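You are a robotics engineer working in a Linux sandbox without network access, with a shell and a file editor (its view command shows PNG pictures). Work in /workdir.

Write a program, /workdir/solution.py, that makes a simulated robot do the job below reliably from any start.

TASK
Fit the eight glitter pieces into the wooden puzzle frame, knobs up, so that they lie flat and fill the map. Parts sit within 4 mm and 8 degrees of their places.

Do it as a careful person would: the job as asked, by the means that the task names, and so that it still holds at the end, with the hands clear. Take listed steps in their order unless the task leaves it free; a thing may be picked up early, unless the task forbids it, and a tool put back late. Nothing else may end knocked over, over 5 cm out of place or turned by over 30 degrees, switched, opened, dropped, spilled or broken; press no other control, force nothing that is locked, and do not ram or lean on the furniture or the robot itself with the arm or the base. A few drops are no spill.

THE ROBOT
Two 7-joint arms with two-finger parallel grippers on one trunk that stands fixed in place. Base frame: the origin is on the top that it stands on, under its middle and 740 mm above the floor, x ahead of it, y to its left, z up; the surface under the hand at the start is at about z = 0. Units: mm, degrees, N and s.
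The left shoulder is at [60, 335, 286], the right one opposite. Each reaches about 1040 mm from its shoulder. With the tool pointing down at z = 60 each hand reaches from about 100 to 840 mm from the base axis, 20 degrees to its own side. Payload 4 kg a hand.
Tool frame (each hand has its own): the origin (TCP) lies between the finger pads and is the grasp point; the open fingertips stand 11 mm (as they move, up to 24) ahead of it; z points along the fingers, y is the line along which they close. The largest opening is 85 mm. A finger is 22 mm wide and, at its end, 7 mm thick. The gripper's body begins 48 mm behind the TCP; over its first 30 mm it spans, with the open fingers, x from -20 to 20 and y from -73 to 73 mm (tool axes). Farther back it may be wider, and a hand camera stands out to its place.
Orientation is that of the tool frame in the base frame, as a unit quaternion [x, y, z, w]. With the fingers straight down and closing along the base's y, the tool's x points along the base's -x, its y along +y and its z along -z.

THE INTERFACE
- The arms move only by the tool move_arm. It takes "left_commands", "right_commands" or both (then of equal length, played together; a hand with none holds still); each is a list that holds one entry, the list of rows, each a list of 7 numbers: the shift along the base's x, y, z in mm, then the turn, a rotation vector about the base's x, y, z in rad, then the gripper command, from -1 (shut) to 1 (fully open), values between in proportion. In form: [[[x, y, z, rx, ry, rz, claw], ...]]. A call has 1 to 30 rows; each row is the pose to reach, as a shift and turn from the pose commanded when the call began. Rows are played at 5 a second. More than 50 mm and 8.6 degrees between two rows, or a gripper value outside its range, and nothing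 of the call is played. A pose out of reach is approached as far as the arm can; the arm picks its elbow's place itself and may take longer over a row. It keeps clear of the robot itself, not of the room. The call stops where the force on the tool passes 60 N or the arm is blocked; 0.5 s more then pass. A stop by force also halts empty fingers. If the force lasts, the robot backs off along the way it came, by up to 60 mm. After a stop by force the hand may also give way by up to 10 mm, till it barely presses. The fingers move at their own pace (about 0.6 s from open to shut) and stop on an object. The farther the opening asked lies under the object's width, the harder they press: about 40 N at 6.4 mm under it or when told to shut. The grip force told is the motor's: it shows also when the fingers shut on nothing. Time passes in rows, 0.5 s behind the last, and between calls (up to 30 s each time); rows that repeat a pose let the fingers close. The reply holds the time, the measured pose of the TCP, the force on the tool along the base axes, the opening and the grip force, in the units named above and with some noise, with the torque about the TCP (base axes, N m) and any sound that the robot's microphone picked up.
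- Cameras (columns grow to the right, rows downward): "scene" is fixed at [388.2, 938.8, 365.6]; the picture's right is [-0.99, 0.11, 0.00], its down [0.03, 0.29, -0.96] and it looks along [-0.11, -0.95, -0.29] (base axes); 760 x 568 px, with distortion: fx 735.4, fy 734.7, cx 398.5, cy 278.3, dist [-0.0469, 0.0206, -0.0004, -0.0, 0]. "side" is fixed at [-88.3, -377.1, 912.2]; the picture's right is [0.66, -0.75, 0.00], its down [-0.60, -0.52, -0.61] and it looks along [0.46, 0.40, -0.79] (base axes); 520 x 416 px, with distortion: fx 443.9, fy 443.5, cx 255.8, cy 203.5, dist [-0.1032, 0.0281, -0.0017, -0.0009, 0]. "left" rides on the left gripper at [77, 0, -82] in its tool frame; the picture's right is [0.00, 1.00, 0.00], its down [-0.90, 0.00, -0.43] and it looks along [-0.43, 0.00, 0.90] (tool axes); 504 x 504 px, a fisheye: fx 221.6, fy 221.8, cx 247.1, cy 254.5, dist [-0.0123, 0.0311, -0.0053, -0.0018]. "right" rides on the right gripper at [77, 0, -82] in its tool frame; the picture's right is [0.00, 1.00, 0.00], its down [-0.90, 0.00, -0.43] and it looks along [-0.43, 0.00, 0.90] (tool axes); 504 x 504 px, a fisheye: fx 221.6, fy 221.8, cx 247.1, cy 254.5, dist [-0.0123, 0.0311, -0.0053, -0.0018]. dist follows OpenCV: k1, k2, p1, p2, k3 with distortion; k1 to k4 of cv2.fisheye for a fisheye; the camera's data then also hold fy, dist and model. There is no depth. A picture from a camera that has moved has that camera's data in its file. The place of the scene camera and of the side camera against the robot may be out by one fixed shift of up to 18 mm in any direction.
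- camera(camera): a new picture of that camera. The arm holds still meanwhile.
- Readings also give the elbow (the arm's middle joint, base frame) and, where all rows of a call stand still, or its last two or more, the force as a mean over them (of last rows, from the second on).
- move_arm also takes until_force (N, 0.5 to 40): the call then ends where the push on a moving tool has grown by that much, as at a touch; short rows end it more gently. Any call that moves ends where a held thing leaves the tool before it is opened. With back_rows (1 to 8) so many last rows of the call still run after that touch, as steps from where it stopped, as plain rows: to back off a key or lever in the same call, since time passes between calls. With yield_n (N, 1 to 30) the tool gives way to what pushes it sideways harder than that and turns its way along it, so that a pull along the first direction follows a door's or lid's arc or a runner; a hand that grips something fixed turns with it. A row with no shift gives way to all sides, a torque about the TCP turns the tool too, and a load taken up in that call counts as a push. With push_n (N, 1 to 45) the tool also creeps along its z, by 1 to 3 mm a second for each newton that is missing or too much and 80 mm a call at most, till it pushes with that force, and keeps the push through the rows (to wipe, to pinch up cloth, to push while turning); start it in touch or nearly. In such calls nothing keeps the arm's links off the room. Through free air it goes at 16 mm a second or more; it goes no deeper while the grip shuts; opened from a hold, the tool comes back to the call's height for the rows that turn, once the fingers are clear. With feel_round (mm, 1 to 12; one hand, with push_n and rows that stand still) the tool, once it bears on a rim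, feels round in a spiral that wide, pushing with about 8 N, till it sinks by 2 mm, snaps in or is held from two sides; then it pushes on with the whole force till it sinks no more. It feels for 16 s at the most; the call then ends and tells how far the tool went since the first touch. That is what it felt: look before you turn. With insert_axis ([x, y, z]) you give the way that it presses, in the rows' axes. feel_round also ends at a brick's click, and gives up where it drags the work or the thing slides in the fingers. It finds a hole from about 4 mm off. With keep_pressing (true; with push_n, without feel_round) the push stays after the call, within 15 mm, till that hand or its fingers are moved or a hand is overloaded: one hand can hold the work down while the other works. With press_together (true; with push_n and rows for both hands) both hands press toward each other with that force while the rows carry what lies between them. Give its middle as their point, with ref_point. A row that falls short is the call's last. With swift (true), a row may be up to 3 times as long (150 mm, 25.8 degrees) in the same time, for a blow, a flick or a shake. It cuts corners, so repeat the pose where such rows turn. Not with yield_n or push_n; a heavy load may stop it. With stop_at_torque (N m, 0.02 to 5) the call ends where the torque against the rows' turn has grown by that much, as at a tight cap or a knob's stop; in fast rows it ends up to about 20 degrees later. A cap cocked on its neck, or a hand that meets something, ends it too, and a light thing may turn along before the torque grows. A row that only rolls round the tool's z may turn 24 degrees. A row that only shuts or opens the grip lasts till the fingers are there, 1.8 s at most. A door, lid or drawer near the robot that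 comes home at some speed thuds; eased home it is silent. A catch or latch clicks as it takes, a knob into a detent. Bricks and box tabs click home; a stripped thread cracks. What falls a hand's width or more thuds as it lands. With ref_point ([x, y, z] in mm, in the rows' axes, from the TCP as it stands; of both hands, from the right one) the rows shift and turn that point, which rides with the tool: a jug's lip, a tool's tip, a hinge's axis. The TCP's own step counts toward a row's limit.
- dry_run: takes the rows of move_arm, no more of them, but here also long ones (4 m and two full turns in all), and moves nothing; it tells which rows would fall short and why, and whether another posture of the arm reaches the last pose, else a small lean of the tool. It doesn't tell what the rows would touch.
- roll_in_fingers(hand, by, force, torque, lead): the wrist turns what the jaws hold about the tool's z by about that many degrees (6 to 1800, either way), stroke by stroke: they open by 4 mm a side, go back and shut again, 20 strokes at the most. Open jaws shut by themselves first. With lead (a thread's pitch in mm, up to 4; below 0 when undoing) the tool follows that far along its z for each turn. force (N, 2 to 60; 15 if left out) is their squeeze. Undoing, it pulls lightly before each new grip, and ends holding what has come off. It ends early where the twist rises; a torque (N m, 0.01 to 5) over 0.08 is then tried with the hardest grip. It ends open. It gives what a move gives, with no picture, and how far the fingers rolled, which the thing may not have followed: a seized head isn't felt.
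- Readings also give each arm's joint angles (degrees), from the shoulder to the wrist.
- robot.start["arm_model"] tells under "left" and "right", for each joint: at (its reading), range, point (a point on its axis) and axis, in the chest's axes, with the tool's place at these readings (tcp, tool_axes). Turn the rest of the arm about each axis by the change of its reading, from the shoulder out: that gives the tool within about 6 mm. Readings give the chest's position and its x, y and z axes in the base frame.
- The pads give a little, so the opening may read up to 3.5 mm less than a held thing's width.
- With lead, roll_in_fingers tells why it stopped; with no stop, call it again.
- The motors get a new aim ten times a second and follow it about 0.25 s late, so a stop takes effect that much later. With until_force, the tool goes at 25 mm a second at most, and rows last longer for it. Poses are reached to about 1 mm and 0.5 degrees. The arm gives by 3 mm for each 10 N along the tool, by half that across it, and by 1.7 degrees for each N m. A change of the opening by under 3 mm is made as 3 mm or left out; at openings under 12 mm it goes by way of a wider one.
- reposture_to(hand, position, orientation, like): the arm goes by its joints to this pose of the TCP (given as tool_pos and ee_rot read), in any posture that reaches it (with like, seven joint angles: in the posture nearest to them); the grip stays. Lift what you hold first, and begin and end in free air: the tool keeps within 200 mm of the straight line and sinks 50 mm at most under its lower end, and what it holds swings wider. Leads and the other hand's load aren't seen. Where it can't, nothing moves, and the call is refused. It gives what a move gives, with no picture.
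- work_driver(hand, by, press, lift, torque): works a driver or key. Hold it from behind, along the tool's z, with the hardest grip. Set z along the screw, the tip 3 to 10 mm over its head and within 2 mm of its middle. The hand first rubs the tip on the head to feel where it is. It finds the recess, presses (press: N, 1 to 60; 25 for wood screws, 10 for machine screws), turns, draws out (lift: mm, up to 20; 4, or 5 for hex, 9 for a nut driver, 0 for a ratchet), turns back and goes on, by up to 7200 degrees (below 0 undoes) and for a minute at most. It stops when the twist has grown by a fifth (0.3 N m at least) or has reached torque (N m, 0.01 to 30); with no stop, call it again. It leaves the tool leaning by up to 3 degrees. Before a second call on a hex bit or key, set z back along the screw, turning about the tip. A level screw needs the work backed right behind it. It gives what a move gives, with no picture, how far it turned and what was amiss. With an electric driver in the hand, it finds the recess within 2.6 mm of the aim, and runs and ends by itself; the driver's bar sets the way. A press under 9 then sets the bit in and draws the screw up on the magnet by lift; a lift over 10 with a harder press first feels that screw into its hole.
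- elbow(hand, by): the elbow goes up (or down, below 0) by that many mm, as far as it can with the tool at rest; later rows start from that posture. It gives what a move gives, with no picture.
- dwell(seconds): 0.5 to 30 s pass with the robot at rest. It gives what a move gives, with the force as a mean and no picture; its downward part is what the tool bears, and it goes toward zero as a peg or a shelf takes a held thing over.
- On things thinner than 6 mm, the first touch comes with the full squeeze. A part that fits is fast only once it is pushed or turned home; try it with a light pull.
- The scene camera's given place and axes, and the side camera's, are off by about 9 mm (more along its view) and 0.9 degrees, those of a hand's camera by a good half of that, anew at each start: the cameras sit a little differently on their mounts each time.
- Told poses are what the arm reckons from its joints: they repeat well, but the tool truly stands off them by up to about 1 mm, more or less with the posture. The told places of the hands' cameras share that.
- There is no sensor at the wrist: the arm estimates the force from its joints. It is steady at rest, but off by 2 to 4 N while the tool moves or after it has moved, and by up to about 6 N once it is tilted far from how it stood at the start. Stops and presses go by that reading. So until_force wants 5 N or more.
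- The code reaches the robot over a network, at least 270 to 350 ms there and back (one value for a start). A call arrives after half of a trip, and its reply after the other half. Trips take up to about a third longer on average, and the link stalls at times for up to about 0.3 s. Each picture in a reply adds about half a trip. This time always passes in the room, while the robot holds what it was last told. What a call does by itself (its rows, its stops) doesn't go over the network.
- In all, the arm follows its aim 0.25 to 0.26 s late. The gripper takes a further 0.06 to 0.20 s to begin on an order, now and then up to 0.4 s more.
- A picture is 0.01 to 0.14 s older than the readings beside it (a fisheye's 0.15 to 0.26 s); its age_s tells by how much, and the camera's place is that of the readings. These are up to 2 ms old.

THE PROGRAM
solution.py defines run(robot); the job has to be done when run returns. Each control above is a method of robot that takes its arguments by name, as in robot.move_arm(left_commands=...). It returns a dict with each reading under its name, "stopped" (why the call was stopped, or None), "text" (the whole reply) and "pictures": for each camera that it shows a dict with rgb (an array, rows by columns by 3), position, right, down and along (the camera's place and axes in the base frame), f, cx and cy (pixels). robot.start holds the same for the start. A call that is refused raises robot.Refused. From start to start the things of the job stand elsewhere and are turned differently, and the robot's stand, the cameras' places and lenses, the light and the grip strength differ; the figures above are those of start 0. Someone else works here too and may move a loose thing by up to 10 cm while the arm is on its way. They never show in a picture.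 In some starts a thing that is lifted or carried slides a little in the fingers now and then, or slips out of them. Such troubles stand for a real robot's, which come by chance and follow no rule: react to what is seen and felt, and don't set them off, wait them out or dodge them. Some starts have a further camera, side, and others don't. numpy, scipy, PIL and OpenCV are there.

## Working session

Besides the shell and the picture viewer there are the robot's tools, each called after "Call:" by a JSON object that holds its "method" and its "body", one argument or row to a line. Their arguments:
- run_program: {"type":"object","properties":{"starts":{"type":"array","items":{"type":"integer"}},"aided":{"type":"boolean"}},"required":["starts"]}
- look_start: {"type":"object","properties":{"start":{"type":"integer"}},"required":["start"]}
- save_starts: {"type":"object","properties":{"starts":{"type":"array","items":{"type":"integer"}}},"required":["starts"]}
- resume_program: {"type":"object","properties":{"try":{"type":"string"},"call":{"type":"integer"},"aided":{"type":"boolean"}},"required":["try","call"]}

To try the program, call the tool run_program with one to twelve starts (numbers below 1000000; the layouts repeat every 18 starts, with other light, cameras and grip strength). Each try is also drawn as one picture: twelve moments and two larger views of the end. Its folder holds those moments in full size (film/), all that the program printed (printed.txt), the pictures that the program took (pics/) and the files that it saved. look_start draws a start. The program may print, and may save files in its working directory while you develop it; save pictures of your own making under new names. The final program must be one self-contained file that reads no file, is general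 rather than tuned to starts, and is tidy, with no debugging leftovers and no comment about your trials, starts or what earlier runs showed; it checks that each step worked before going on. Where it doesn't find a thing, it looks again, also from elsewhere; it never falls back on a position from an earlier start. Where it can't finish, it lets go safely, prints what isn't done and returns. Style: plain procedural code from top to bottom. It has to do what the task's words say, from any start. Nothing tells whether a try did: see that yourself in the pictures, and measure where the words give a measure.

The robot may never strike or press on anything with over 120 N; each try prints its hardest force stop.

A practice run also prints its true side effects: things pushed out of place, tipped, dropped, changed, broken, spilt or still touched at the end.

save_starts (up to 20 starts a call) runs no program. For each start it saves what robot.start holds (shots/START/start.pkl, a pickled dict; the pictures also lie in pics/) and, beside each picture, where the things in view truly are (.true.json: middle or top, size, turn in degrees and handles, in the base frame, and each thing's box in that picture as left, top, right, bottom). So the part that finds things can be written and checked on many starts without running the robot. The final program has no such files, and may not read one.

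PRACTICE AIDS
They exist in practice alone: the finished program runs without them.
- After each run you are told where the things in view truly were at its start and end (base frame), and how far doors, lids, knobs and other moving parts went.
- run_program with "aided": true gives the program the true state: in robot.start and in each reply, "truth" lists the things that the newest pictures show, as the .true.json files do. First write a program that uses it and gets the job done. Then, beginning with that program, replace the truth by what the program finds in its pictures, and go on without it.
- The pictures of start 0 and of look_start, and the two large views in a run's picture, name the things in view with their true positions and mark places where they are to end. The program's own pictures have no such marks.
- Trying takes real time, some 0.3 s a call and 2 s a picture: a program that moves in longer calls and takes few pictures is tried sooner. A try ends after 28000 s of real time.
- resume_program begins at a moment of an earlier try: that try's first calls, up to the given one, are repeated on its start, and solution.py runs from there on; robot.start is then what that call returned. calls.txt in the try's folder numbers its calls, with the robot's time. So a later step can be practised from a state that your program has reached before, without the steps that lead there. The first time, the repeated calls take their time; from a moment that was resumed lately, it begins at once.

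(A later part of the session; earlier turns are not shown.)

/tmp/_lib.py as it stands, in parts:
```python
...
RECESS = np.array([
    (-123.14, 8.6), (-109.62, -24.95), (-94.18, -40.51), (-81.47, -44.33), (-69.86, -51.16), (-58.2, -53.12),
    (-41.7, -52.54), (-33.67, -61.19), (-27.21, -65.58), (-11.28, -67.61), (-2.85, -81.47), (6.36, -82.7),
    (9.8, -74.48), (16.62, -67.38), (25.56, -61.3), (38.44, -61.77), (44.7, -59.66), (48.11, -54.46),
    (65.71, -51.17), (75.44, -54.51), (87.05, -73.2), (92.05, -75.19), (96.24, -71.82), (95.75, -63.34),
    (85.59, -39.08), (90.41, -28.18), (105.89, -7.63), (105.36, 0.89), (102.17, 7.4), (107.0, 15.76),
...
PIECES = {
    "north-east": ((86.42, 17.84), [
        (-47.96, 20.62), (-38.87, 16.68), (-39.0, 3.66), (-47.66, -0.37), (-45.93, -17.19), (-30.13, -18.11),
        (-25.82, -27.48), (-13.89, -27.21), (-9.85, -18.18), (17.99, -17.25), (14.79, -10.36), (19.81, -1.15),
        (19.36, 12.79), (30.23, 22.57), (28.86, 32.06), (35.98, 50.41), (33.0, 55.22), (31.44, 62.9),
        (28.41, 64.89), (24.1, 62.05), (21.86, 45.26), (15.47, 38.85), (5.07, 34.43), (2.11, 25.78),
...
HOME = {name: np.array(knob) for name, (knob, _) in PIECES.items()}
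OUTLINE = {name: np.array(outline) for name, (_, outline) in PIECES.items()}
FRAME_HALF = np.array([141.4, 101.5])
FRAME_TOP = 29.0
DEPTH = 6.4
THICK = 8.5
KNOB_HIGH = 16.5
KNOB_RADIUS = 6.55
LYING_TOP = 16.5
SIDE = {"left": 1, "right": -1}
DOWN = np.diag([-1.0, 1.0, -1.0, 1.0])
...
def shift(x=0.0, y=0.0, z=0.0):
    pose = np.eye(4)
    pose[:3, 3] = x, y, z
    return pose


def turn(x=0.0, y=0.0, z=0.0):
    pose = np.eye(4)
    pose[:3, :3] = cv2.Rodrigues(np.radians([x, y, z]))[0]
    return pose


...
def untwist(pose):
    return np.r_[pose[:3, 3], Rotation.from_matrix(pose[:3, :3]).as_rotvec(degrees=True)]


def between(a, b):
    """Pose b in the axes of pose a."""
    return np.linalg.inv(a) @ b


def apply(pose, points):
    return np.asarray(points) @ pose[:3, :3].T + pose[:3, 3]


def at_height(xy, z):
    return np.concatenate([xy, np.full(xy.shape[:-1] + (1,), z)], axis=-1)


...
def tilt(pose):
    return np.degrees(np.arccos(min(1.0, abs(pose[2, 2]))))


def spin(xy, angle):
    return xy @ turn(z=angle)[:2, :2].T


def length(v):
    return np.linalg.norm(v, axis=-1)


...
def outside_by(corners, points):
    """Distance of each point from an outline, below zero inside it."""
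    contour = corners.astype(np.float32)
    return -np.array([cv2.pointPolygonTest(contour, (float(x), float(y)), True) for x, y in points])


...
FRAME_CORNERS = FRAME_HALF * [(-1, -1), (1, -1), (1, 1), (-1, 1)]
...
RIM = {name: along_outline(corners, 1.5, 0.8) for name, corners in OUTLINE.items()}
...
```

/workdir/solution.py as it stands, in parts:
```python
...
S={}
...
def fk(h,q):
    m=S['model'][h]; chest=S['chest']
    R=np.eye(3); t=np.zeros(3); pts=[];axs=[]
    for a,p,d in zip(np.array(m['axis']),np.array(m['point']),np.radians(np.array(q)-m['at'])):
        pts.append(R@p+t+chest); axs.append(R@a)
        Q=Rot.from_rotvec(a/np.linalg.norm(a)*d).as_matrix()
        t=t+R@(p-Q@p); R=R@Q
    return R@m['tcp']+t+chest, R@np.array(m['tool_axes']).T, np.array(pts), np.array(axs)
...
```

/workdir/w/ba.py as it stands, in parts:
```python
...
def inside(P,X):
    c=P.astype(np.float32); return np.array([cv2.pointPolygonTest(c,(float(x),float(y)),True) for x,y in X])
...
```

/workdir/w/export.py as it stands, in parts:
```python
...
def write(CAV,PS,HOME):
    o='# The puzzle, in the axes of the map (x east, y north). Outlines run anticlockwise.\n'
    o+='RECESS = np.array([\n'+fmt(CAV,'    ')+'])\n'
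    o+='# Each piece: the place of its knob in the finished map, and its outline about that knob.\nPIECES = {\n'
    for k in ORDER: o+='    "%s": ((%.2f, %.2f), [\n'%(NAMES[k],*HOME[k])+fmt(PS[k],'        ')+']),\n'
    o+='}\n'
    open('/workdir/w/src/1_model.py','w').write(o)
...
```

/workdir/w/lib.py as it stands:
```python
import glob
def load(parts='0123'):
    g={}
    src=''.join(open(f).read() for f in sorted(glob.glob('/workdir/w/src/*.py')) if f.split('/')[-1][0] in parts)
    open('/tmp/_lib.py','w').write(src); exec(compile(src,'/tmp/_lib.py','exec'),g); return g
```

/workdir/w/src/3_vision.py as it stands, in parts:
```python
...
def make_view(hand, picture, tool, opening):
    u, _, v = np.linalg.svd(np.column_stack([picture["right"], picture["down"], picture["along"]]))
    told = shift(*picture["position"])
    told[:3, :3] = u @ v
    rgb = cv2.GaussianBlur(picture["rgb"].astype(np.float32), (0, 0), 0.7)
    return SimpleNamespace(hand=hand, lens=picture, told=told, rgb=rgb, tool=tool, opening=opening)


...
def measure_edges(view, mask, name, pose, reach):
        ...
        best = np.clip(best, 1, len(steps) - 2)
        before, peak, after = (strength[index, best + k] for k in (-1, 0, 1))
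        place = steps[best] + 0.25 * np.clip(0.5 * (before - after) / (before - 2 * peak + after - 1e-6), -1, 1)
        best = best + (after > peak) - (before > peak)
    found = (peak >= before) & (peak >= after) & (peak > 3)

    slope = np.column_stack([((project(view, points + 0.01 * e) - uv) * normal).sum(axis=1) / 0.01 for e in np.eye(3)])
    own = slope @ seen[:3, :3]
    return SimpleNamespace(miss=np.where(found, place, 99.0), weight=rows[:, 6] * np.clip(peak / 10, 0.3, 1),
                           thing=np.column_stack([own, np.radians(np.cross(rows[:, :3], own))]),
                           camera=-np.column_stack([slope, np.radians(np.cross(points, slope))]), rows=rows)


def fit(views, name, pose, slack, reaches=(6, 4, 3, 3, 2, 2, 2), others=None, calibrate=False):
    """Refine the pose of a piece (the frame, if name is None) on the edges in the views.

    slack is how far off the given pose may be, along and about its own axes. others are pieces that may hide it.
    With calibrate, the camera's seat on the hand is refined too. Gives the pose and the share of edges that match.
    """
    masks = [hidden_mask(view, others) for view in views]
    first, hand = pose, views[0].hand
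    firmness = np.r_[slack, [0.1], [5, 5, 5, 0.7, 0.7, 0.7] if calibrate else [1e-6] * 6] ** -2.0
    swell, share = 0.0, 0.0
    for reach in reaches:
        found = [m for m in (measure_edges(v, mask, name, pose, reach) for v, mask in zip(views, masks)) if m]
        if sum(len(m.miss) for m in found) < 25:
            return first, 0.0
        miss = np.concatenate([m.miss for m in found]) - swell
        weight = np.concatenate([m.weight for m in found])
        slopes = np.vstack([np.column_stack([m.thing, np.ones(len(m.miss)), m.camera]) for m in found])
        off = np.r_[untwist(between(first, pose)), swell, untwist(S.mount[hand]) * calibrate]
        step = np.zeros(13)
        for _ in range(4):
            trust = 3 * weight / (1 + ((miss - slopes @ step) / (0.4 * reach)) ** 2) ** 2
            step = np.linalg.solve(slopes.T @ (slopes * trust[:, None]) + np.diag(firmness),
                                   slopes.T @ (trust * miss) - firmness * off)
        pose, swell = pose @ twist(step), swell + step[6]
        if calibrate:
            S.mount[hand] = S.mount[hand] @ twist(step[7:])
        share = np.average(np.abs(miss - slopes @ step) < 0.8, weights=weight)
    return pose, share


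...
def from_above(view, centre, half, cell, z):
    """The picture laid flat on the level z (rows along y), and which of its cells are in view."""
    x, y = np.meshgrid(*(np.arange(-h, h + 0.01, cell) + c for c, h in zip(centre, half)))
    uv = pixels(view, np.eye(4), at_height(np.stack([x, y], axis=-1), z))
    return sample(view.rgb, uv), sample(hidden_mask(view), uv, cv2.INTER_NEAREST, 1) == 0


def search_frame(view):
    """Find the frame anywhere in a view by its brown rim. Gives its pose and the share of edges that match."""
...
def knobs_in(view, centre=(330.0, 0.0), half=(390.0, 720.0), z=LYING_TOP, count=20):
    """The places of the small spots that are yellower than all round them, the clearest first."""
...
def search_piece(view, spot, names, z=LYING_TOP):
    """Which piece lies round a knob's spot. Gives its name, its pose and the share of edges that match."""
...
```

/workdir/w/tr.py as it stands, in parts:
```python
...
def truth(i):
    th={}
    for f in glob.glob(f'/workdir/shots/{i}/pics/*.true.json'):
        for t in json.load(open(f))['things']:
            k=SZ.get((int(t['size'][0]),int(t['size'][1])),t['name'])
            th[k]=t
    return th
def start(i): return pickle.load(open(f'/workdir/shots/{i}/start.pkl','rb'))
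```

```bash
cd /workdir/w; python3 - <<'E'
s=open('src/3_vision.py').read()
s=s.replace("""    return SimpleNamespace(miss=np.where(found, place, 99.0), weight=rows[:, 6] * np.clip(peak / 10, 0.3, 1),
""","""    return SimpleNamespace(miss=np.where(found, place, 99.0), weight=rows[:, 6], clarity=np.clip(peak / 10, 0, 1),
""")
s=s.replace("""        weight = np.concatenate([m.weight for m in found])
""","""        weight = np.concatenate([m.weight for m in found])
        clarity = np.concatenate([m.clarity for m in found])
""")
s=s.replace("trust = 3 * weight / (1","trust = 3 * weight * clarity / (1")
s=s.replace("share = np.average(np.abs(miss - slopes @ step) < 0.8, weights=weight)","share = np.average((np.abs(miss - slopes @ step) < 0.8) * np.minimum(1.5 * clarity, 1), weights=weight)")
open('src/3_vision.py','w').write(s)
E
cat > src/4_motion.py <<'E'
# ---------------------------------------------------------------- the arms

UPPER_ARM, FOREARM, WRIST_TO_TCP = 420.8, 314.5, 310.0
TIP = 24.3
HAND_BALLS = np.array([(77, 0, -82, 26), (60, 25, -175, 28), (60, -25, -175, 28), (-48, 0, -110, 26),
                       (0, 30, -45, 28), (0, -30, -45, 28), (0, 0, -80, 46), (0, 0, -140, 46), (0, 0, -200, 48),
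                       (0, 0, -255, 48), (0, 0, -310, 55)], float)
FINGER_BALLS = np.array([(x, y, z, 6) for x in (-6, 6) for y in (-19, 19) for z in (17, 5, -7)], float)
ROBOT_RODS = [((60, 330, 0), (60, 332, 300), 50), ((60, -330, 0), (60, -332, 300), 50), ((0, 0, 0), (0, 0, 30), 55),
              ((-110, 0, 97), (62, 0, 97), 32), ((0, 0, 100), (-210, 0, 700), 22)]
PARKED = np.array([0.0, -8.0, 0.0, 68.0, 0.0, 105.0, 0.0])
CARRY_TOP = 72.0


class Setback(Exception):
    """A step that did not work out; the job goes on with a fresh look."""


def tool_of(hand):
    pose = shift(*S.reading[hand + "_tool_pos"])
    pose[:3, :3] = Rotation.from_quat(S.reading[hand + "_ee_rot"]).as_matrix()
    return pose


def joints_of(hand):
    return np.array(S.reading[hand + "_joint angles"], float)


def shoulder_of(hand):
    return np.array([60.0, 330.0 * SIDE[hand], 286.0])


def forward(hand, q):
    """The tool's pose and the elbow's place at these joint angles, to about a centimetre."""
    side = SIDE[hand]
    elbow = shift(*shoulder_of(hand)) @ turn(z=-side * q[0]) @ turn(y=q[1]) @ turn(z=side * q[2]) @ shift(z=UPPER_ARM)
    wrist = elbow @ turn(y=q[3]) @ turn(z=side * q[4]) @ shift(z=FOREARM)
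    return wrist @ turn(y=q[5]) @ turn(z=side * q[6] + 180) @ shift(z=WRIST_TO_TCP), elbow[:3, 3]


def inverse(hand, tool, swivel):
    """Joint angles for a tool pose, with the elbow up and swung inward by swivel; None if out of reach."""
    side = SIDE[hand]
    wrist = apply(tool, [0, 0, -WRIST_TO_TCP]) - shoulder_of(hand)
    cosine = (wrist @ wrist - UPPER_ARM ** 2 - FOREARM ** 2) / (2 * UPPER_ARM * FOREARM)
    if abs(cosine) > 1:
        return None
    bend = np.degrees(np.arccos(cosine))
    x, y, z = apply(turn(z=side * swivel) @ shift(z=UPPER_ARM) @ turn(y=bend), [0, 0, FOREARM])
    if abs(y) >= length(wrist[:2]):
        return None
    out = np.sqrt(wrist[:2] @ wrist[:2] - y ** 2)
    lift = np.degrees(np.arctan2(out, wrist[2]) - np.arctan2(x, z))
    swing = np.degrees(np.arctan2(wrist[1], wrist[0]) - np.arctan2(y, out))
    rest = between(turn(z=swing) @ turn(y=lift) @ turn(z=side * swivel) @ turn(y=bend), tool @ turn(z=180))
    roll, pitch, last = np.degrees([np.arctan2(rest[1, 2], rest[0, 2]), np.arccos(np.clip(rest[2, 2], -1, 1)),
                                    np.arctan2(rest[2, 1], -rest[2, 0])])
    return np.array([-side * swing, lift, swivel, bend, side * roll, pitch, side * last])


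def room_round(points, radii):
    """The least free room between these balls and the robot's own stands or the edges of the known space."""
    room = [points[:, 1] - S.right_limit, S.front_limit - points[:, 0]]
    for a, b, radius in ROBOT_RODS:
        way = np.subtract(b, a)
        part = np.clip((points - a) @ way / (way @ way), 0, 1)
        room.append(length(points - a - part[:, None] * way) - radius)
    return (np.array(room) - radii).min()


def hand_room(tool):
    return room_round(apply(tool, HAND_BALLS[:, :3]), HAND_BALLS[:, 3])


def posture(hand, tool):
    """How awkward a tool pose is for an arm (infinite if it won't do), and the joint angles to take."""
    best = (np.inf, None)
    room = hand_room(tool)
    for swivel in (0, 20, 40) if room > 4 else ():
        q = inverse(hand, tool, swivel)
        if q is None or not (22 < q[3] < 141 and 13 < q[5] < 110 and abs(q[4]) < 100 and abs(q[6]) < 166):
            continue
        if swivel and room_round(forward(hand, q)[1][None], 70) < 0:
            continue
        cost = swivel / 25 + sum(max(0, x) for x in ((30 - room) / 8, (q[3] - 135) / 6, (45 - q[3]) / 10,
                                                     (22 - q[5]) / 5, (abs(q[6]) - 145) / 10))
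        if cost < best[0]:
            best = (cost, q)
    return best


def keep(reading):
    S.reading = reading
    return reading["stopped"]


def move(hand, goal, step=40.0, **options):
    """Move the tool straight to a pose. Gives the reason if it stopped short."""
    now = tool_of(hand)
    way = goal[:3, 3] - now[:3, 3]
    angle = Rotation.from_matrix(goal[:3, :3] @ now[:3, :3].T).as_rotvec()
    count = int(min(30, max(length(way) / step, np.degrees(length(angle)) / 5) + 1))
    rows = [[*(way * k / count).tolist(), *(angle * k / count).tolist(), S.claw[hand]] for k in range(1, count + 1)]
    return keep(S.robot.move_arm(**{hand + "_commands": [rows]}, **options))


def must_move(hand, goal, **options):
    stopped = move(hand, goal, **options)
    if stopped:
        raise Setback("the %s arm stopped: %s" % (hand, stopped))


def settle(hand, goal, within=0.15, tries=6):
    """Correct the tool's pose until it reads as asked, sideways and in its turn."""
    for _ in range(tries):
        off = untwist(between(goal, tool_of(hand)))
        if length(off[:2]) < within and abs(off[2]) < 0.5 and abs(off[5]) < within and length(off[3:5]) < 0.5:
            return
        must_move(hand, goal)


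def set_opening(hand, width):
    S.claw[hand] = float(np.clip(width / 42.5 - 1, -1, 1))
    keep(S.robot.move_arm(**{hand + "_commands": [[[0.0] * 6 + [S.claw[hand]]] * 2]}))


def way_is_free(hand, postures):
    """Whether hand, elbow and load stay clear while the joints go straight from one posture to the next."""
    for a, b in zip(postures, postures[1:]):
        path = [forward(hand, a + (b - a) * s) for s in np.linspace(0, 1, 25)]
        rooms = []
        for tool, elbow in path:
            room = min(hand_room(tool), room_round(elbow[None], 60))
            if S.held:
                room = min(room, room_round(apply(tool @ S.held.pose, at_height(OUTLINE[S.held.name], 0.0)), 5))
            rooms.append(room)
        heights = [tool[2, 3] for tool, _ in path]
        if min(rooms) < min(rooms[0], rooms[-1], 20) - 3 or min(heights) < min(heights[0], heights[-1], 125) - 8:
            return False
    return True


def swing_to(hand, tool, q):
    try:
        stopped = keep(S.robot.reposture_to(hand=hand, position=tool[:3, 3].tolist(), like=q.tolist(),
                                            orientation=Rotation.from_matrix(tool[:3, :3]).as_quat().tolist()))
    except S.robot.Refused as refusal:
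        raise Setback("the %s arm can't get there: %s" % (hand, refusal))
    if stopped:
        raise Setback("the %s arm stopped: %s" % (hand, stopped))


def rise(hand, z=100.0):
    tool = tool_of(hand)
    if tool[2, 3] < z - 8:
        must_move(hand, shift(z=z - tool[2, 3]) @ tool, step=10)


def travel(hand, tool, q=None):
    """Take a hand through free air to a pose, the other one out of its way."""
    other = "left" if hand == "right" else "right"
    if q is not PARKED:
        park(other)
    q = posture(hand, tool)[1] if q is None else q
    if q is None:
        raise Setback("a pose is out of the %s arm's reach" % hand)
    if not S.held:
        rise(hand)
    now = joints_of(hand)
    hub = inverse(hand, shift(400, 130 * SIDE[hand], 125) @ DOWN, 0)
    leave, arrive = np.r_[hub[:6], now[6]], np.r_[hub[:6], q[6]]
    routes = ([], [arrive], [leave], [leave, arrive])
    for via in next((route for route in routes if way_is_free(hand, [now, *route, q])), routes[-1]):
        swing_to(hand, forward(hand, via)[0], via)
    swing_to(hand, tool, q)


def park(hand):
    if length(tool_of(hand)[:3, 3] - forward(hand, PARKED)[0][:3, 3]) > 30:
        travel(hand, forward(hand, PARKED)[0], PARKED)


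def look(hand):
    picture = S.robot.camera(camera=hand)["pictures"][hand]
    return make_view(hand, picture, tool_of(hand), S.reading[hand + "_width"])


def look_from_above(hand, xy, z, wrist=None, lean=(0, 0)):
    """A picture of a place from about the height z, with the last joint near the angle wrist."""
    wrist = joints_of(hand)[6] if wrist is None else wrist
    options = []
    for angle, x, y in itertools.product(range(0, 360, 15), (0, 60, 120), (-70, 0, 70)):
        tool = shift(xy[0] + x, xy[1] + y, z) @ turn(z=angle) @ shift(x=45) @ turn(*lean) @ DOWN
        cost, q = posture(hand, tool)
        if q is not None:
            options.append((cost + np.hypot(x, y) / 30 + abs(q[6] - wrist) / 20, tool, q))
    if not options:
        raise Setback("the %s hand can't get above a place" % hand)
    travel(hand, *min(options, key=lambda option: option[0])[1:])
    return look(hand)


E
cat > src/5_task.py <<'E'
# ---------------------------------------------------------------- keeping track of frame and pieces

def place_of(name):
    """Where a piece belongs, in the frame's axes."""
    return shift(*HOME[name], THICK - DEPTH)


def misfit(name):
    """How far the outline of a piece in the frame is from its place at most: sideways, and upward."""
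    corners = at_height(OUTLINE[name], 0.0)
    off = apply(S.inside[name], corners) - apply(place_of(name), corners)
    return length(off[:, :2]).max(), off[:, 2].max()


def is_seated(name):
    if name not in S.inside:
        return False
    sideways, upward = misfit(name)
    return sideways < 2.5 and upward < 2.5


def all_poses(but=None):
    poses = {**S.loose, **{name: S.frame @ pose for name, pose in S.inside.items()}}
    return {name: pose for name, pose in poses.items() if name != but}


def note(name, pose):
    """Book a piece as lying in the frame or loose; with no pose, as not known."""
    S.loose.pop(name, None)
    S.inside.pop(name, None)
    if pose is None:
        return
    if length(between(S.frame @ place_of(name), pose)[:3, 3]) < 12:
        S.inside[name] = between(S.frame, pose)
    else:
        S.loose[name] = pose
        S.right_limit = min(S.right_limit, pose[1, 3] - 90)
        S.front_limit = max(S.front_limit, pose[0, 3] + 90)


def find_pieces(views, names, **area):
    """Search the views for the named pieces and book those that show clearly."""
    finds = []
    for view in views:
        for spot in knobs_in(view, **area):
            distance = length(spot - view.told[:2, 3])
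            on_frame = np.all(np.abs(apply(np.linalg.inv(S.frame), [*spot, FRAME_TOP])[:2]) < FRAME_HALF)
            name, pose, share, score = search_piece(view, spot, PIECES, FRAME_TOP + 5 if on_frame else LYING_TOP)
            if distance < 520 and share > 0.55 and share + score > 1.05:
                finds.append((share + score - distance / 3000, name, pose))
    taken = {name: pose for name, pose in all_poses().items() if name not in names}
    for _, name, pose in sorted(finds, key=lambda find: -find[0]):
        if name not in taken and all(length(pose[:2, 3] - other[:2, 3]) > 32 for other in taken.values()):
            taken[name] = pose
            note(name, pose)


def level_spots(views):
    """Places well inside the work board: it is pink, where the table is yellow."""
    centre, half, cell = np.array([410.0, 0.0]), np.array([220.0, 420.0]), 5.0
    board = False
    for view in views:
        flat, in_view = from_above(view, centre, half, cell, 8.0)
        board = board | (in_view & (flat[..., 2] > 0.89 * flat[..., 1]))
    board = cv2.morphologyEx(board.astype(np.uint8), cv2.MORPH_CLOSE, np.ones((5, 5), np.uint8))
    inner = cv2.distanceTransform(np.pad(board, 1), cv2.DIST_L2, 3)[1:-1, 1:-1] * cell > 35
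    return centre - half + 4 * cell * np.argwhere(inner[::4, ::4])[:, ::-1]


def overview(hand, y=230.0, z=300.0):
    travel(hand, shift(400, SIDE[hand] * y, z) @ turn(z=SIDE[hand] * (15 + max(0, y - 230) / 4)) @ DOWN)
    return look(hand)


def find_frame(hand):
    for y in (100.0, 230.0, -50.0):
        pose, share = search_frame(overview(hand, y, 260.0))
        if share > 0.6:
            S.frame = pose
            return
    raise Setback("the frame is not to be seen")


def search_table(names):
    """Look for pieces from more and more places until they are found."""
    for name in names:
        note(name, None)
    hands = sorted(SIDE, key=lambda hand: tool_of(hand)[2, 3])
    for y, z in ((230.0, 300.0), (60.0, 220.0), (340.0, 200.0)):
        for hand in hands:
            missing = [name for name in names if name not in all_poses()]
            if missing:
                find_pieces([overview(hand, y, z)], missing)


def calibrate(hand):
    """Find how a hand's camera really sits, from views of the frame with the hand turned and leaned."""
    for _ in range(3):
        S.mount[hand] = np.eye(4)
        views = [look_from_above(hand, S.frame[:2, 3], z, wrist, lean) for z, wrist, lean in (
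            (140, 135, (0, 0)), (150, 70, (0, 18)), (110, 0, (0, 0)), (150, -60, (0, -15)), (140, -130, (0, 0)))]
        pose, share = search_frame(views[-1])
        if share < 0.6:
            find_frame(hand)
            continue
        S.frame, _ = fit(views, None, pose, [10, 10, 10, 3, 3, 3], (16, 14, 12, 9, 6, 4, 3, 2, 2, 2), calibrate=True)
        if all(fit([view], None, S.frame, [0.2, 0.2, 0.2, 0.03, 0.03, 0.03], (2, 2))[1] > 0.75 for view in views):
            return
    raise Setback("the %s camera could not be calibrated" % hand)


def refit_frame(views, hiding):
    """Follow the frame in new views; search for it if it has been moved."""
    pose, share = fit(views, None, S.frame, [2, 2, 1.5, 0.7, 0.7, 1], (5, 4, 3, 2, 2), hiding)
    if share < 0.6:
        pose, share = search_frame(views[-1])
        pose, share = fit(views, None, pose, [3, 3, 3, 1, 1, 2], (5, 4, 3, 2, 2),
                          {**hiding, **{name: pose @ inside for name, inside in S.inside.items()}})
    if share > 0.6:
        S.frame = pose
    return share > 0.6


def inspect(hand):
    """Measure the frame and the pieces in it from two places."""
    for attempt in range(2):
        views = [look_from_above(hand, apply(S.frame, [x, 0, 0])[:2], 105) for x in (-50, 50)]
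        if refit_frame(views, all_poses()):
            break
        if attempt:
            raise Setback("the frame does not match its pictures")
        find_frame(hand)
    for name in list(S.inside):
        pose, share = fit(views, name, S.frame @ S.inside[name], [1, 1, 2, 3, 3, 1], (4, 3, 2, 2, 2))
        note(name, pose if share > 0.55 else None)
    S.inspected_by = hand


# ---------------------------------------------------------------- picking up

def grip_at(angle, lean):
    """The tool's pose on a knob, in the piece's axes."""
    return shift(z=2.5 + 11 * abs(np.sin(np.radians(lean)))) @ turn(z=angle) @ turn(y=lean) @ DOWN @ shift(z=-TIP)


def room_among_things(tool, name):
    """The least free room between the hand and the frame or the other pieces."""
    balls = np.vstack([HAND_BALLS[:6], FINGER_BALLS])
    points = apply(tool, balls[:, :3])
    local = apply(np.linalg.inv(S.frame), points)
    room = [length(np.maximum(np.column_stack([np.abs(local[:, :2]) - FRAME_HALF, local[:, 2]]), 0))]
    for pose in all_poses(but=name).values():
        local = apply(np.linalg.inv(pose), points)
        room.append(np.hypot(np.maximum(length(local[:, :2]) - KNOB_RADIUS, 0), np.maximum(local[:, 2] - KNOB_HIGH, 0)))
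    return (np.array(room) - balls[:, 3]).min()


def reach_cost(hand, tool):
    """How awkward it is to work at a tool pose and to come down to it from above."""
    (low, q), (high, above) = posture(hand, tool), posture(hand, shift(z=65) @ tool)
    if q is None or above is None or abs(q[6] - above[6]) > 90:
        return np.inf
    return max(low, high)


def plan_grasp(name):
    """Choose hand and grip for a piece. direct tells whether that grip can also put it in its place."""
    pose, goal = all_poses()[name], S.frame @ place_of(name)
    options = []
    for hand, angle, lean in itertools.product(SIDE, range(0, 360, 10), (0, 8, 16, 24, 32, -8, -16, -24, -32)):
        grip = grip_at(angle, lean)
        cost = reach_cost(hand, pose @ grip)
        if cost == np.inf:
            continue
        cost += max(0, 3 - room_among_things(pose @ grip, name)) + abs(lean) / (6 if lean > 0 else 3)
        cost += 0.7 * (hand != S.inspected_by) + 3 * S.failed_grips.count((name, hand, angle // 60))
        seen = apply(np.linalg.inv(grip), at_height(RIM[name][0], 0.0))
        placing = reach_cost(hand, goal @ grip) + 8 * np.mean((seen[:, 0] < 0) & (np.abs(seen[:, 1]) < 24))
        direct = lean == 0 and placing < 8
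        options.append((cost + (placing if direct else 9), hand, grip, direct, angle))
    if not options:
        raise Setback("the %s piece is out of reach" % name)
    return min(options, key=lambda option: option[0])[1:]


def fit_piece(views, name, pose):
    """Refine a piece's pose, trying a fresh search round its knob if the edges don't match."""
    pose, share = fit(views, name, pose, [3, 3, 4, 5, 5, 4], (6, 5, 4, 3, 3, 2, 2))
    if share < 0.75:
        guess = search_piece(views[-1], pose[:2, 3], [name], pose[2, 3])[1]
        return max((pose, share), fit(views, name, guess, [3, 3, 4, 5, 5, 4], (4, 3, 3, 2, 2)), key=lambda r: r[1])
    return pose, share


def check_place(views, name):
    """Book the pose of the piece under the hand; look round for it if it isn't there."""
    expected = all_poses()[name]
    pose, share = fit_piece(views, name, expected)
    note(name, pose if share > 0.6 else None)
    if share <= 0.6:
        find_pieces(views[-1:], [name], centre=expected[:2, 3], half=(160.0, 160.0), count=10)
    if share <= 0.6 or length(pose[:3, 3] - expected[:3, 3]) > 20 or length(untwist(between(expected, pose))[3:]) > 14:
        raise Setback("the %s piece is not where it was" % name)
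    return pose


def pick_up(name, hand, grip):
    tool = all_poses()[name] @ grip
    travel(hand, shift(z=65) @ tool, posture(hand, shift(z=65) @ tool)[1])
    set_opening(hand, 85)
    views = [look(hand)]
    pose = check_place(views, name)
    must_move(hand, pose @ shift(z=KNOB_HIGH + 8) @ grip, step=12)
    views.append(look(hand))
    pose = check_place(views, name)
    set_opening(hand, 30)
    settle(hand, pose @ shift(z=KNOB_HIGH + 4) @ grip, within=0.5, tries=2)
    must_move(hand, pose @ grip, step=4, until_force=8)
    settle(hand, pose @ grip, within=0.4, tries=2)
    set_opening(hand, 0)
    if not 8 < S.reading[hand + "_width"] < 15:
        set_opening(hand, 30)
        raise Setback("the fingers did not shut on the knob of the %s piece" % name)
    S.held = SimpleNamespace(name=name, hand=hand, pose=between(tool_of(hand), pose))
    note(name, None)
    must_move(hand, shift(z=10) @ tool_of(hand), step=3)
    must_move(hand, shift(z=max(20, CARRY_TOP - pose[2, 3] - 10)) @ tool_of(hand), step=10)


def measure_held(view=None):
    """Measure how the piece sits in the fingers."""
    held = S.held
    if S.reading[held.hand + "_width"] < 8:
        raise Setback("the %s piece slipped out of the fingers" % held.name)
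    view = view or look(held.hand)
    pose, share = fit([view], held.name, view.tool @ held.pose, [1, 1, 0.7, 2, 2, 2], (4, 3, 3, 2, 2))
    if share < 0.75:
        pose, share = max((pose, share), fit_piece([view], held.name, view.tool @ held.pose), key=lambda r: r[1])
    if share < 0.5:
        raise Setback("the %s piece can't be made out in the fingers" % held.name)
    held.pose = between(view.tool, pose)


def tool_for(pose):
    """The tool's pose that puts the held piece at a pose."""
    return pose @ np.linalg.inv(S.held.pose)


def let_go():
    hand, name = S.held.hand, S.held.name
    pose = tool_of(hand) @ S.held.pose
    set_opening(hand, 26)
    S.held = None
    note(name, pose)
    must_move(hand, shift(z=20) @ tool_of(hand), step=5)
    set_opening(hand, 85)
    rise(hand)


def set_aside():
    """Put the held piece down on a free spot of the board, from where it can be taken to its place."""
    name, hand = S.held.name, S.held.hand
    goal = S.frame @ place_of(name)
    placers = [h for h in SIDE if any(reach_cost(h, goal @ grip_at(a, 0)) < 5 for a in range(0, 360, 30))] or list(SIDE)
    things = [apply(S.frame, at_height(FRAME_CORNERS, 0.0))[:, :2]]
    things += [apply(pose, at_height(OUTLINE[other], 0.0))[:, :2] for other, pose in S.loose.items()]
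    options = []
    for xy in S.spots:
        next_reach = min(abs(length(xy - shoulder_of(h)[:2]) - 470) for h in placers)
        for angle in range(0, 360, 30) if next_reach < 190 else ():
            pose = shift(*xy, LYING_TOP) @ turn(z=angle)
            outline = spin(RIM[name][0][::5], angle) + xy
            room = min(outside_by(thing, outline).min() for thing in things)
            if room > 8:
                cost = reach_cost(hand, tool_for(pose)) + max(0, 30 - room) / 5 + max(0, next_reach - 100) / 30
                options.append((cost + length(xy - tool_of(hand)[:2, 3]) / 400, pose))
    cost, pose = min(options, key=lambda option: option[0], default=(np.inf, None))
    if cost == np.inf:
        raise Setback("no free spot for the %s piece" % name)
    travel(hand, shift(z=CARRY_TOP - LYING_TOP) @ tool_for(pose))
    measure_held()
    must_move(hand, shift(z=14) @ tool_for(pose), step=10, until_force=8)
    move(hand, shift(z=-14) @ tool_for(pose), step=1.5, until_force=5)
    let_go()


# ---------------------------------------------------------------- fitting in

def roomiest_pose(name, reach):
    """The pose near a piece's place with the most room all round it, in the frame's axes, and that room."""
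    others = [apply(pose, at_height(OUTLINE[other], 0.0))[:, :2] for other, pose in S.inside.items()
              if length(HOME[other] - HOME[name]) < 110]
    points = RIM[name][0]

    def gaps(v):
        outline = spin(points, v[2]) + HOME[name] + v[:2]
        return np.min([-outside_by(RECESS, outline)] + [outside_by(other, outline) for other in others], axis=0)

    def cost(v):
        return np.log(np.exp(-8 * np.minimum(gaps(v), 1.6)).sum()) / 8 + 0.01 * (v @ v) + max(0, length(v[:2]) - reach)

    simplex = np.vstack([np.zeros(3), 0.5 * np.eye(3)])
    v = minimize(cost, np.zeros(3), method="Nelder-Mead", options={"initial_simplex": simplex, "xatol": 0.02, "fatol": 0.005}).x
    return shift(*v[:2]) @ place_of(name) @ turn(z=v[2]), gaps(v).min()


def look_while_holding():
    held = S.held
    view = look(held.hand)
    measure_held(view)
    if not refit_frame([view], {**all_poses(), held.name: view.tool @ held.pose}):
        raise Setback("the frame is not where it was")


def height_over_floor():
    held = S.held
    return between(S.frame @ place_of(held.name), tool_of(held.hand) @ held.pose)[2, 3]


def put_in():
    name, hand = S.held.name, S.held.hand
    aim, room = roomiest_pose(name, 2.0)
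    travel(hand, shift(z=CARRY_TOP - FRAME_TOP) @ tool_for(S.frame @ aim))
    look_while_holding()
    hover = shift(z=THICK + 2 if S.inside else DEPTH + 2)
    must_move(hand, tool_for(S.frame @ shift(z=20) @ aim), step=8)
    must_move(hand, tool_for(S.frame @ hover @ aim), step=3)
    for attempt in range(6):
        look_while_holding()
        settle(hand, tool_for(S.frame @ hover @ aim))
        move(hand, tool_for(S.frame @ shift(z=-3) @ aim), step=1.0, until_force=5)
        trace("touch", name, attempt, "room", round(room, 2), "height", round(height_over_floor(), 2),
              untwist(between(S.frame @ aim, tool_of(hand) @ S.held.pose)), S.reading[hand + "_contact_force"])
        look(hand)
        if height_over_floor() < 2:
            break
        must_move(hand, tool_for(S.frame @ hover @ aim), step=3)
    else:
        raise Setback("the %s piece does not go in" % name)
    home = tool_for(S.frame @ shift(z=height_over_floor() + 0.8) @ place_of(name))
    must_move(hand, home, step=0.7)
    settle(hand, home, within=0.25, tries=2)
    let_go()


def handle(name):
    hand, grip, direct, angle = plan_grasp(name)
    trace("handle", name, hand, "direct", direct, angle, "lean", round(tilt(grip)), all_poses()[name][:3, 3], round(tilt(all_poses()[name])))
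    pick_up(name, hand, grip)
    measure_held()
    if direct:
        put_in()
        inspect(hand)
        trace("inside", {n: np.round(misfit(n), 1).tolist() for n in S.inside})
    else:
        set_aside()


def run(robot):
    S.robot, S.reading = robot, robot.start
    S.claw = {hand: 1.0 for hand in SIDE}
    S.mount = {hand: np.eye(4) for hand in SIDE}
    S.right_limit, S.front_limit = -455.0, 680.0
    S.loose, S.inside, S.held, S.inspected_by, S.failed_grips = {}, {}, None, None, []

    views = [make_view(hand, robot.start["pictures"][hand], tool_of(hand), 85.0) for hand in SIDE]
    S.frame, share = max((search_frame(view) for view in views), key=lambda result: result[1])
    if share < 0.6:
        find_frame("left")
    views = []
    for hand in SIDE:
        views.append(overview(hand))
        calibrate(hand)
        trace("mount", hand, untwist(S.mount[hand]), untwist(S.frame))
    S.spots = level_spots(views)
    find_pieces(views, PIECES)

    for _ in range(24):
        todo = [name for name in PIECES if not is_seated(name)]
        if not todo:
            break
        try:
            missing = [name for name in todo if name not in all_poses()]
            if missing:
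                search_table(missing)
            handle(todo[0])
        except Setback as setback:
            trace("SETBACK", setback)
            if S.held:
                if S.reading[S.held.hand + "_width"] > 8:
                    rise(S.held.hand, 105)
                    set_aside()
                else:
                    hand, S.held = S.held.hand, None
                    set_opening(hand, 85)
    for hand in SIDE:
        park(hand)
E
cat > src/9_dev.py <<'E'


# ---- development logging
import pickle as _pk, time as _tm, traceback as _tb, os as _os
np.set_printoptions(precision=2, suppress=True, linewidth=220)
_log = open("log.txt", "w"); _N = [0]; _V = []
def trace(*a):
    print("%4.0f" % S.reading["time"], *a, file=_log, flush=True)
def _wrap(name, after):
    f = globals()[name]
    def g(*a, **k):
        r = f(*a, **k); after(r, *a, **k); return r
    globals()[name] = g
def _after_look(v, hand):
    import sys
    v.n = len(_V)
    _V.append(dict(hand=hand, pic=v.lens, tool=v.tool, opening=v.opening, by=sys._getframe(2).f_code.co_name + "/" + sys._getframe(3).f_code.co_name, frame=getattr(S, "frame", None), loose=dict(S.loose), inside=dict(S.inside),
                   held=S.held and (S.held.name, S.held.pose), mount=dict(S.mount), time=S.reading["time"], q=joints_of(hand)))
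_wrap("look", _after_look)
def _after_fit(r, views, name, pose, *a, **k):
    import sys
    by = sys._getframe(2).f_code.co_name
    if by not in ("search_piece", "<genexpr>"):
        trace("   fit", by, name, [getattr(v, "n", -1) for v in views], "share %.2f" % r[1], untwist(between(pose, r[0])))
_wrap("fit", _after_fit)
def _after_move(r, hand, goal, *a, **k):
    import sys
    f = sys._getframe(2)
    if f.f_code.co_name == "must_move": f = f.f_back
    trace("      move", f.f_code.co_name, hand[0], untwist(between(goal, tool_of(hand))), np.array(S.reading[hand + "_contact_force"]), (r or "")[:90])
_wrap("move", _after_move)
_wrap("swing_to", lambda r, hand, tool, q: trace("      swing", hand[0], tool[:3, 3].round(), q.round(), joints_of(hand).round()))
_run = run
def run(robot):
    t0 = _tm.time(); c0 = _tm.process_time()
    try:
        _run(robot)
    except BaseException:
        _tb.print_exc(file=_log); _log.flush(); raise
    finally:
        trace("END real %.0f cpu %.0f" % (_tm.time() - t0, _tm.process_time() - c0))
        _pk.dump(_V, open("views.pkl", "wb"))
E
cat > build.sh <<'E'
cat /workdir/w/src/[0-9]_*.py > /workdir/solution.py; python3 -m py_compile /workdir/solution.py
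E
sh build.sh; cat > t5.py <<'E'
import lib,time,sys; globals().update(lib.load('012345')); from tr import *; from export import NAMES; import kin
np.set_printoptions(precision=1,suppress=True,linewidth=200)
for i in range(18):
    s=start(i); th=truth(i); S.reading=s; S.right_limit,S.front_limit=-455.,680.; S.loose,S.inside,S.held,S.inspected_by,S.failed_grips={}, {}, None,None,[]
    if i==0:
        for h in SIDE:
            T=shift(400,100,60)@turn(z=50)@turn(5,10)@DOWN; q=inverse(h,T,20); p,R,_,_=kin.fk(s['arm_model'][h],q); print(q,untwist(between(T,forward(h,q)[0])),p,Rotation.from_matrix(R.T@T[:3,:3]).as_rotvec(degrees=True), forward(h,PARKED)[0][:3,3])
    t=th['puzzle frame']; S.frame=shift(*t['centre'][:2],29)@turn(z=t['yaw'])
    for k in range(8):
        t=th[k]; O=OUTLINE[NAMES[k]]; note(NAMES[k],shift(*t['centre'][:2],t['centre'][2]-4.5)@turn(z=t['yaw'])@shift(*-(O.max(0)+O.min(0))/2))
    o='';t0=time.time()
    for n in PIECES:
        try: h,g,d,a=plan_grasp(n); o+=' %s%s%-3.0f'%(h[0],'D' if d else 's',tilt(g)*np.sign(g[2,0]+1e-9))
        except Setback as e: o+=' XXXXX'
    print(i,o,'%.1f'%(time.time()-t0))
E
python3 t5.py
```

```text
[ 41.   39.5  20.  105.6 -28.5  48.2 126.9] [-0. -0. -0.  0. -0.  0.] [402.3  97.3  57.6] [-0. -0. -0.] [354.  330.  560.5]
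[  58.6   54.9   20.    69.6  -21.8   69.6 -165.4] [ 0.  0. -0.  0.  0.  0.] [401.  102.4  56.9] [-0.  0.  0.] [ 354.  -330.   560.5]
0  rD0   rD0   lD0   lD0   ls8   lD0   lD0   lD0   17.0
1  rD0   rD0   lD0   lD0   rD0   rD0   rs8   lD0   16.8
2  rD0   rD0   ls16  rD0   lD0   lD0   rs8   lD0   17.4
3  rD0   rD0   ls16  lD0   rs0   rD0   rs8   lD0   14.4
4  rD0   rD0   lD0   lD0   rD0   lD0   ls24  lD0   15.4
5  lD0   rD0   lD0   lD0   rD0   rD0   rs8   lD0   20.8
6  rD0   rD0   lD0   lD0   rs16  lD0   lD0   lD0   16.4
7  rD0   rD0   rD0   lD0   ls8   rD0   ls0   ls0   15.0
8  rD0   rD0   lD0   lD0   rs8   lD0   lD0   lD0   22.0
9  rD0   rD0   ls16  lD0   rs8   lD0   rD0   rD0   15.1
10  lD0   rD0   lD0   lD0   lD0   rD0   lD0   lD0   17.5
11  rD0   rD0   lD0   lD0   rD0   rD0   lD0   lD0   13.6
12  rD0   rD0   lD0   lD0   rs8   lD0   rD0   lD0   12.7
13  rD0   rD0   lD0   lD0   rD0   rD0   lD0   lD0   12.5
14  rD0   rD0   rs8   lD0   rD0   rD0   lD0   lD0   11.1
15  rD0   rD0   lD0   lD0   rD0   lD0   rD0   rD0   17.7
16  rD0   rD0   lD0   lD0   lD0   rD0   rs8   lD0   17.4
17  rD0   rD0   lD0   lD0   rD0   rD0   ls16  rD0   15.6
```

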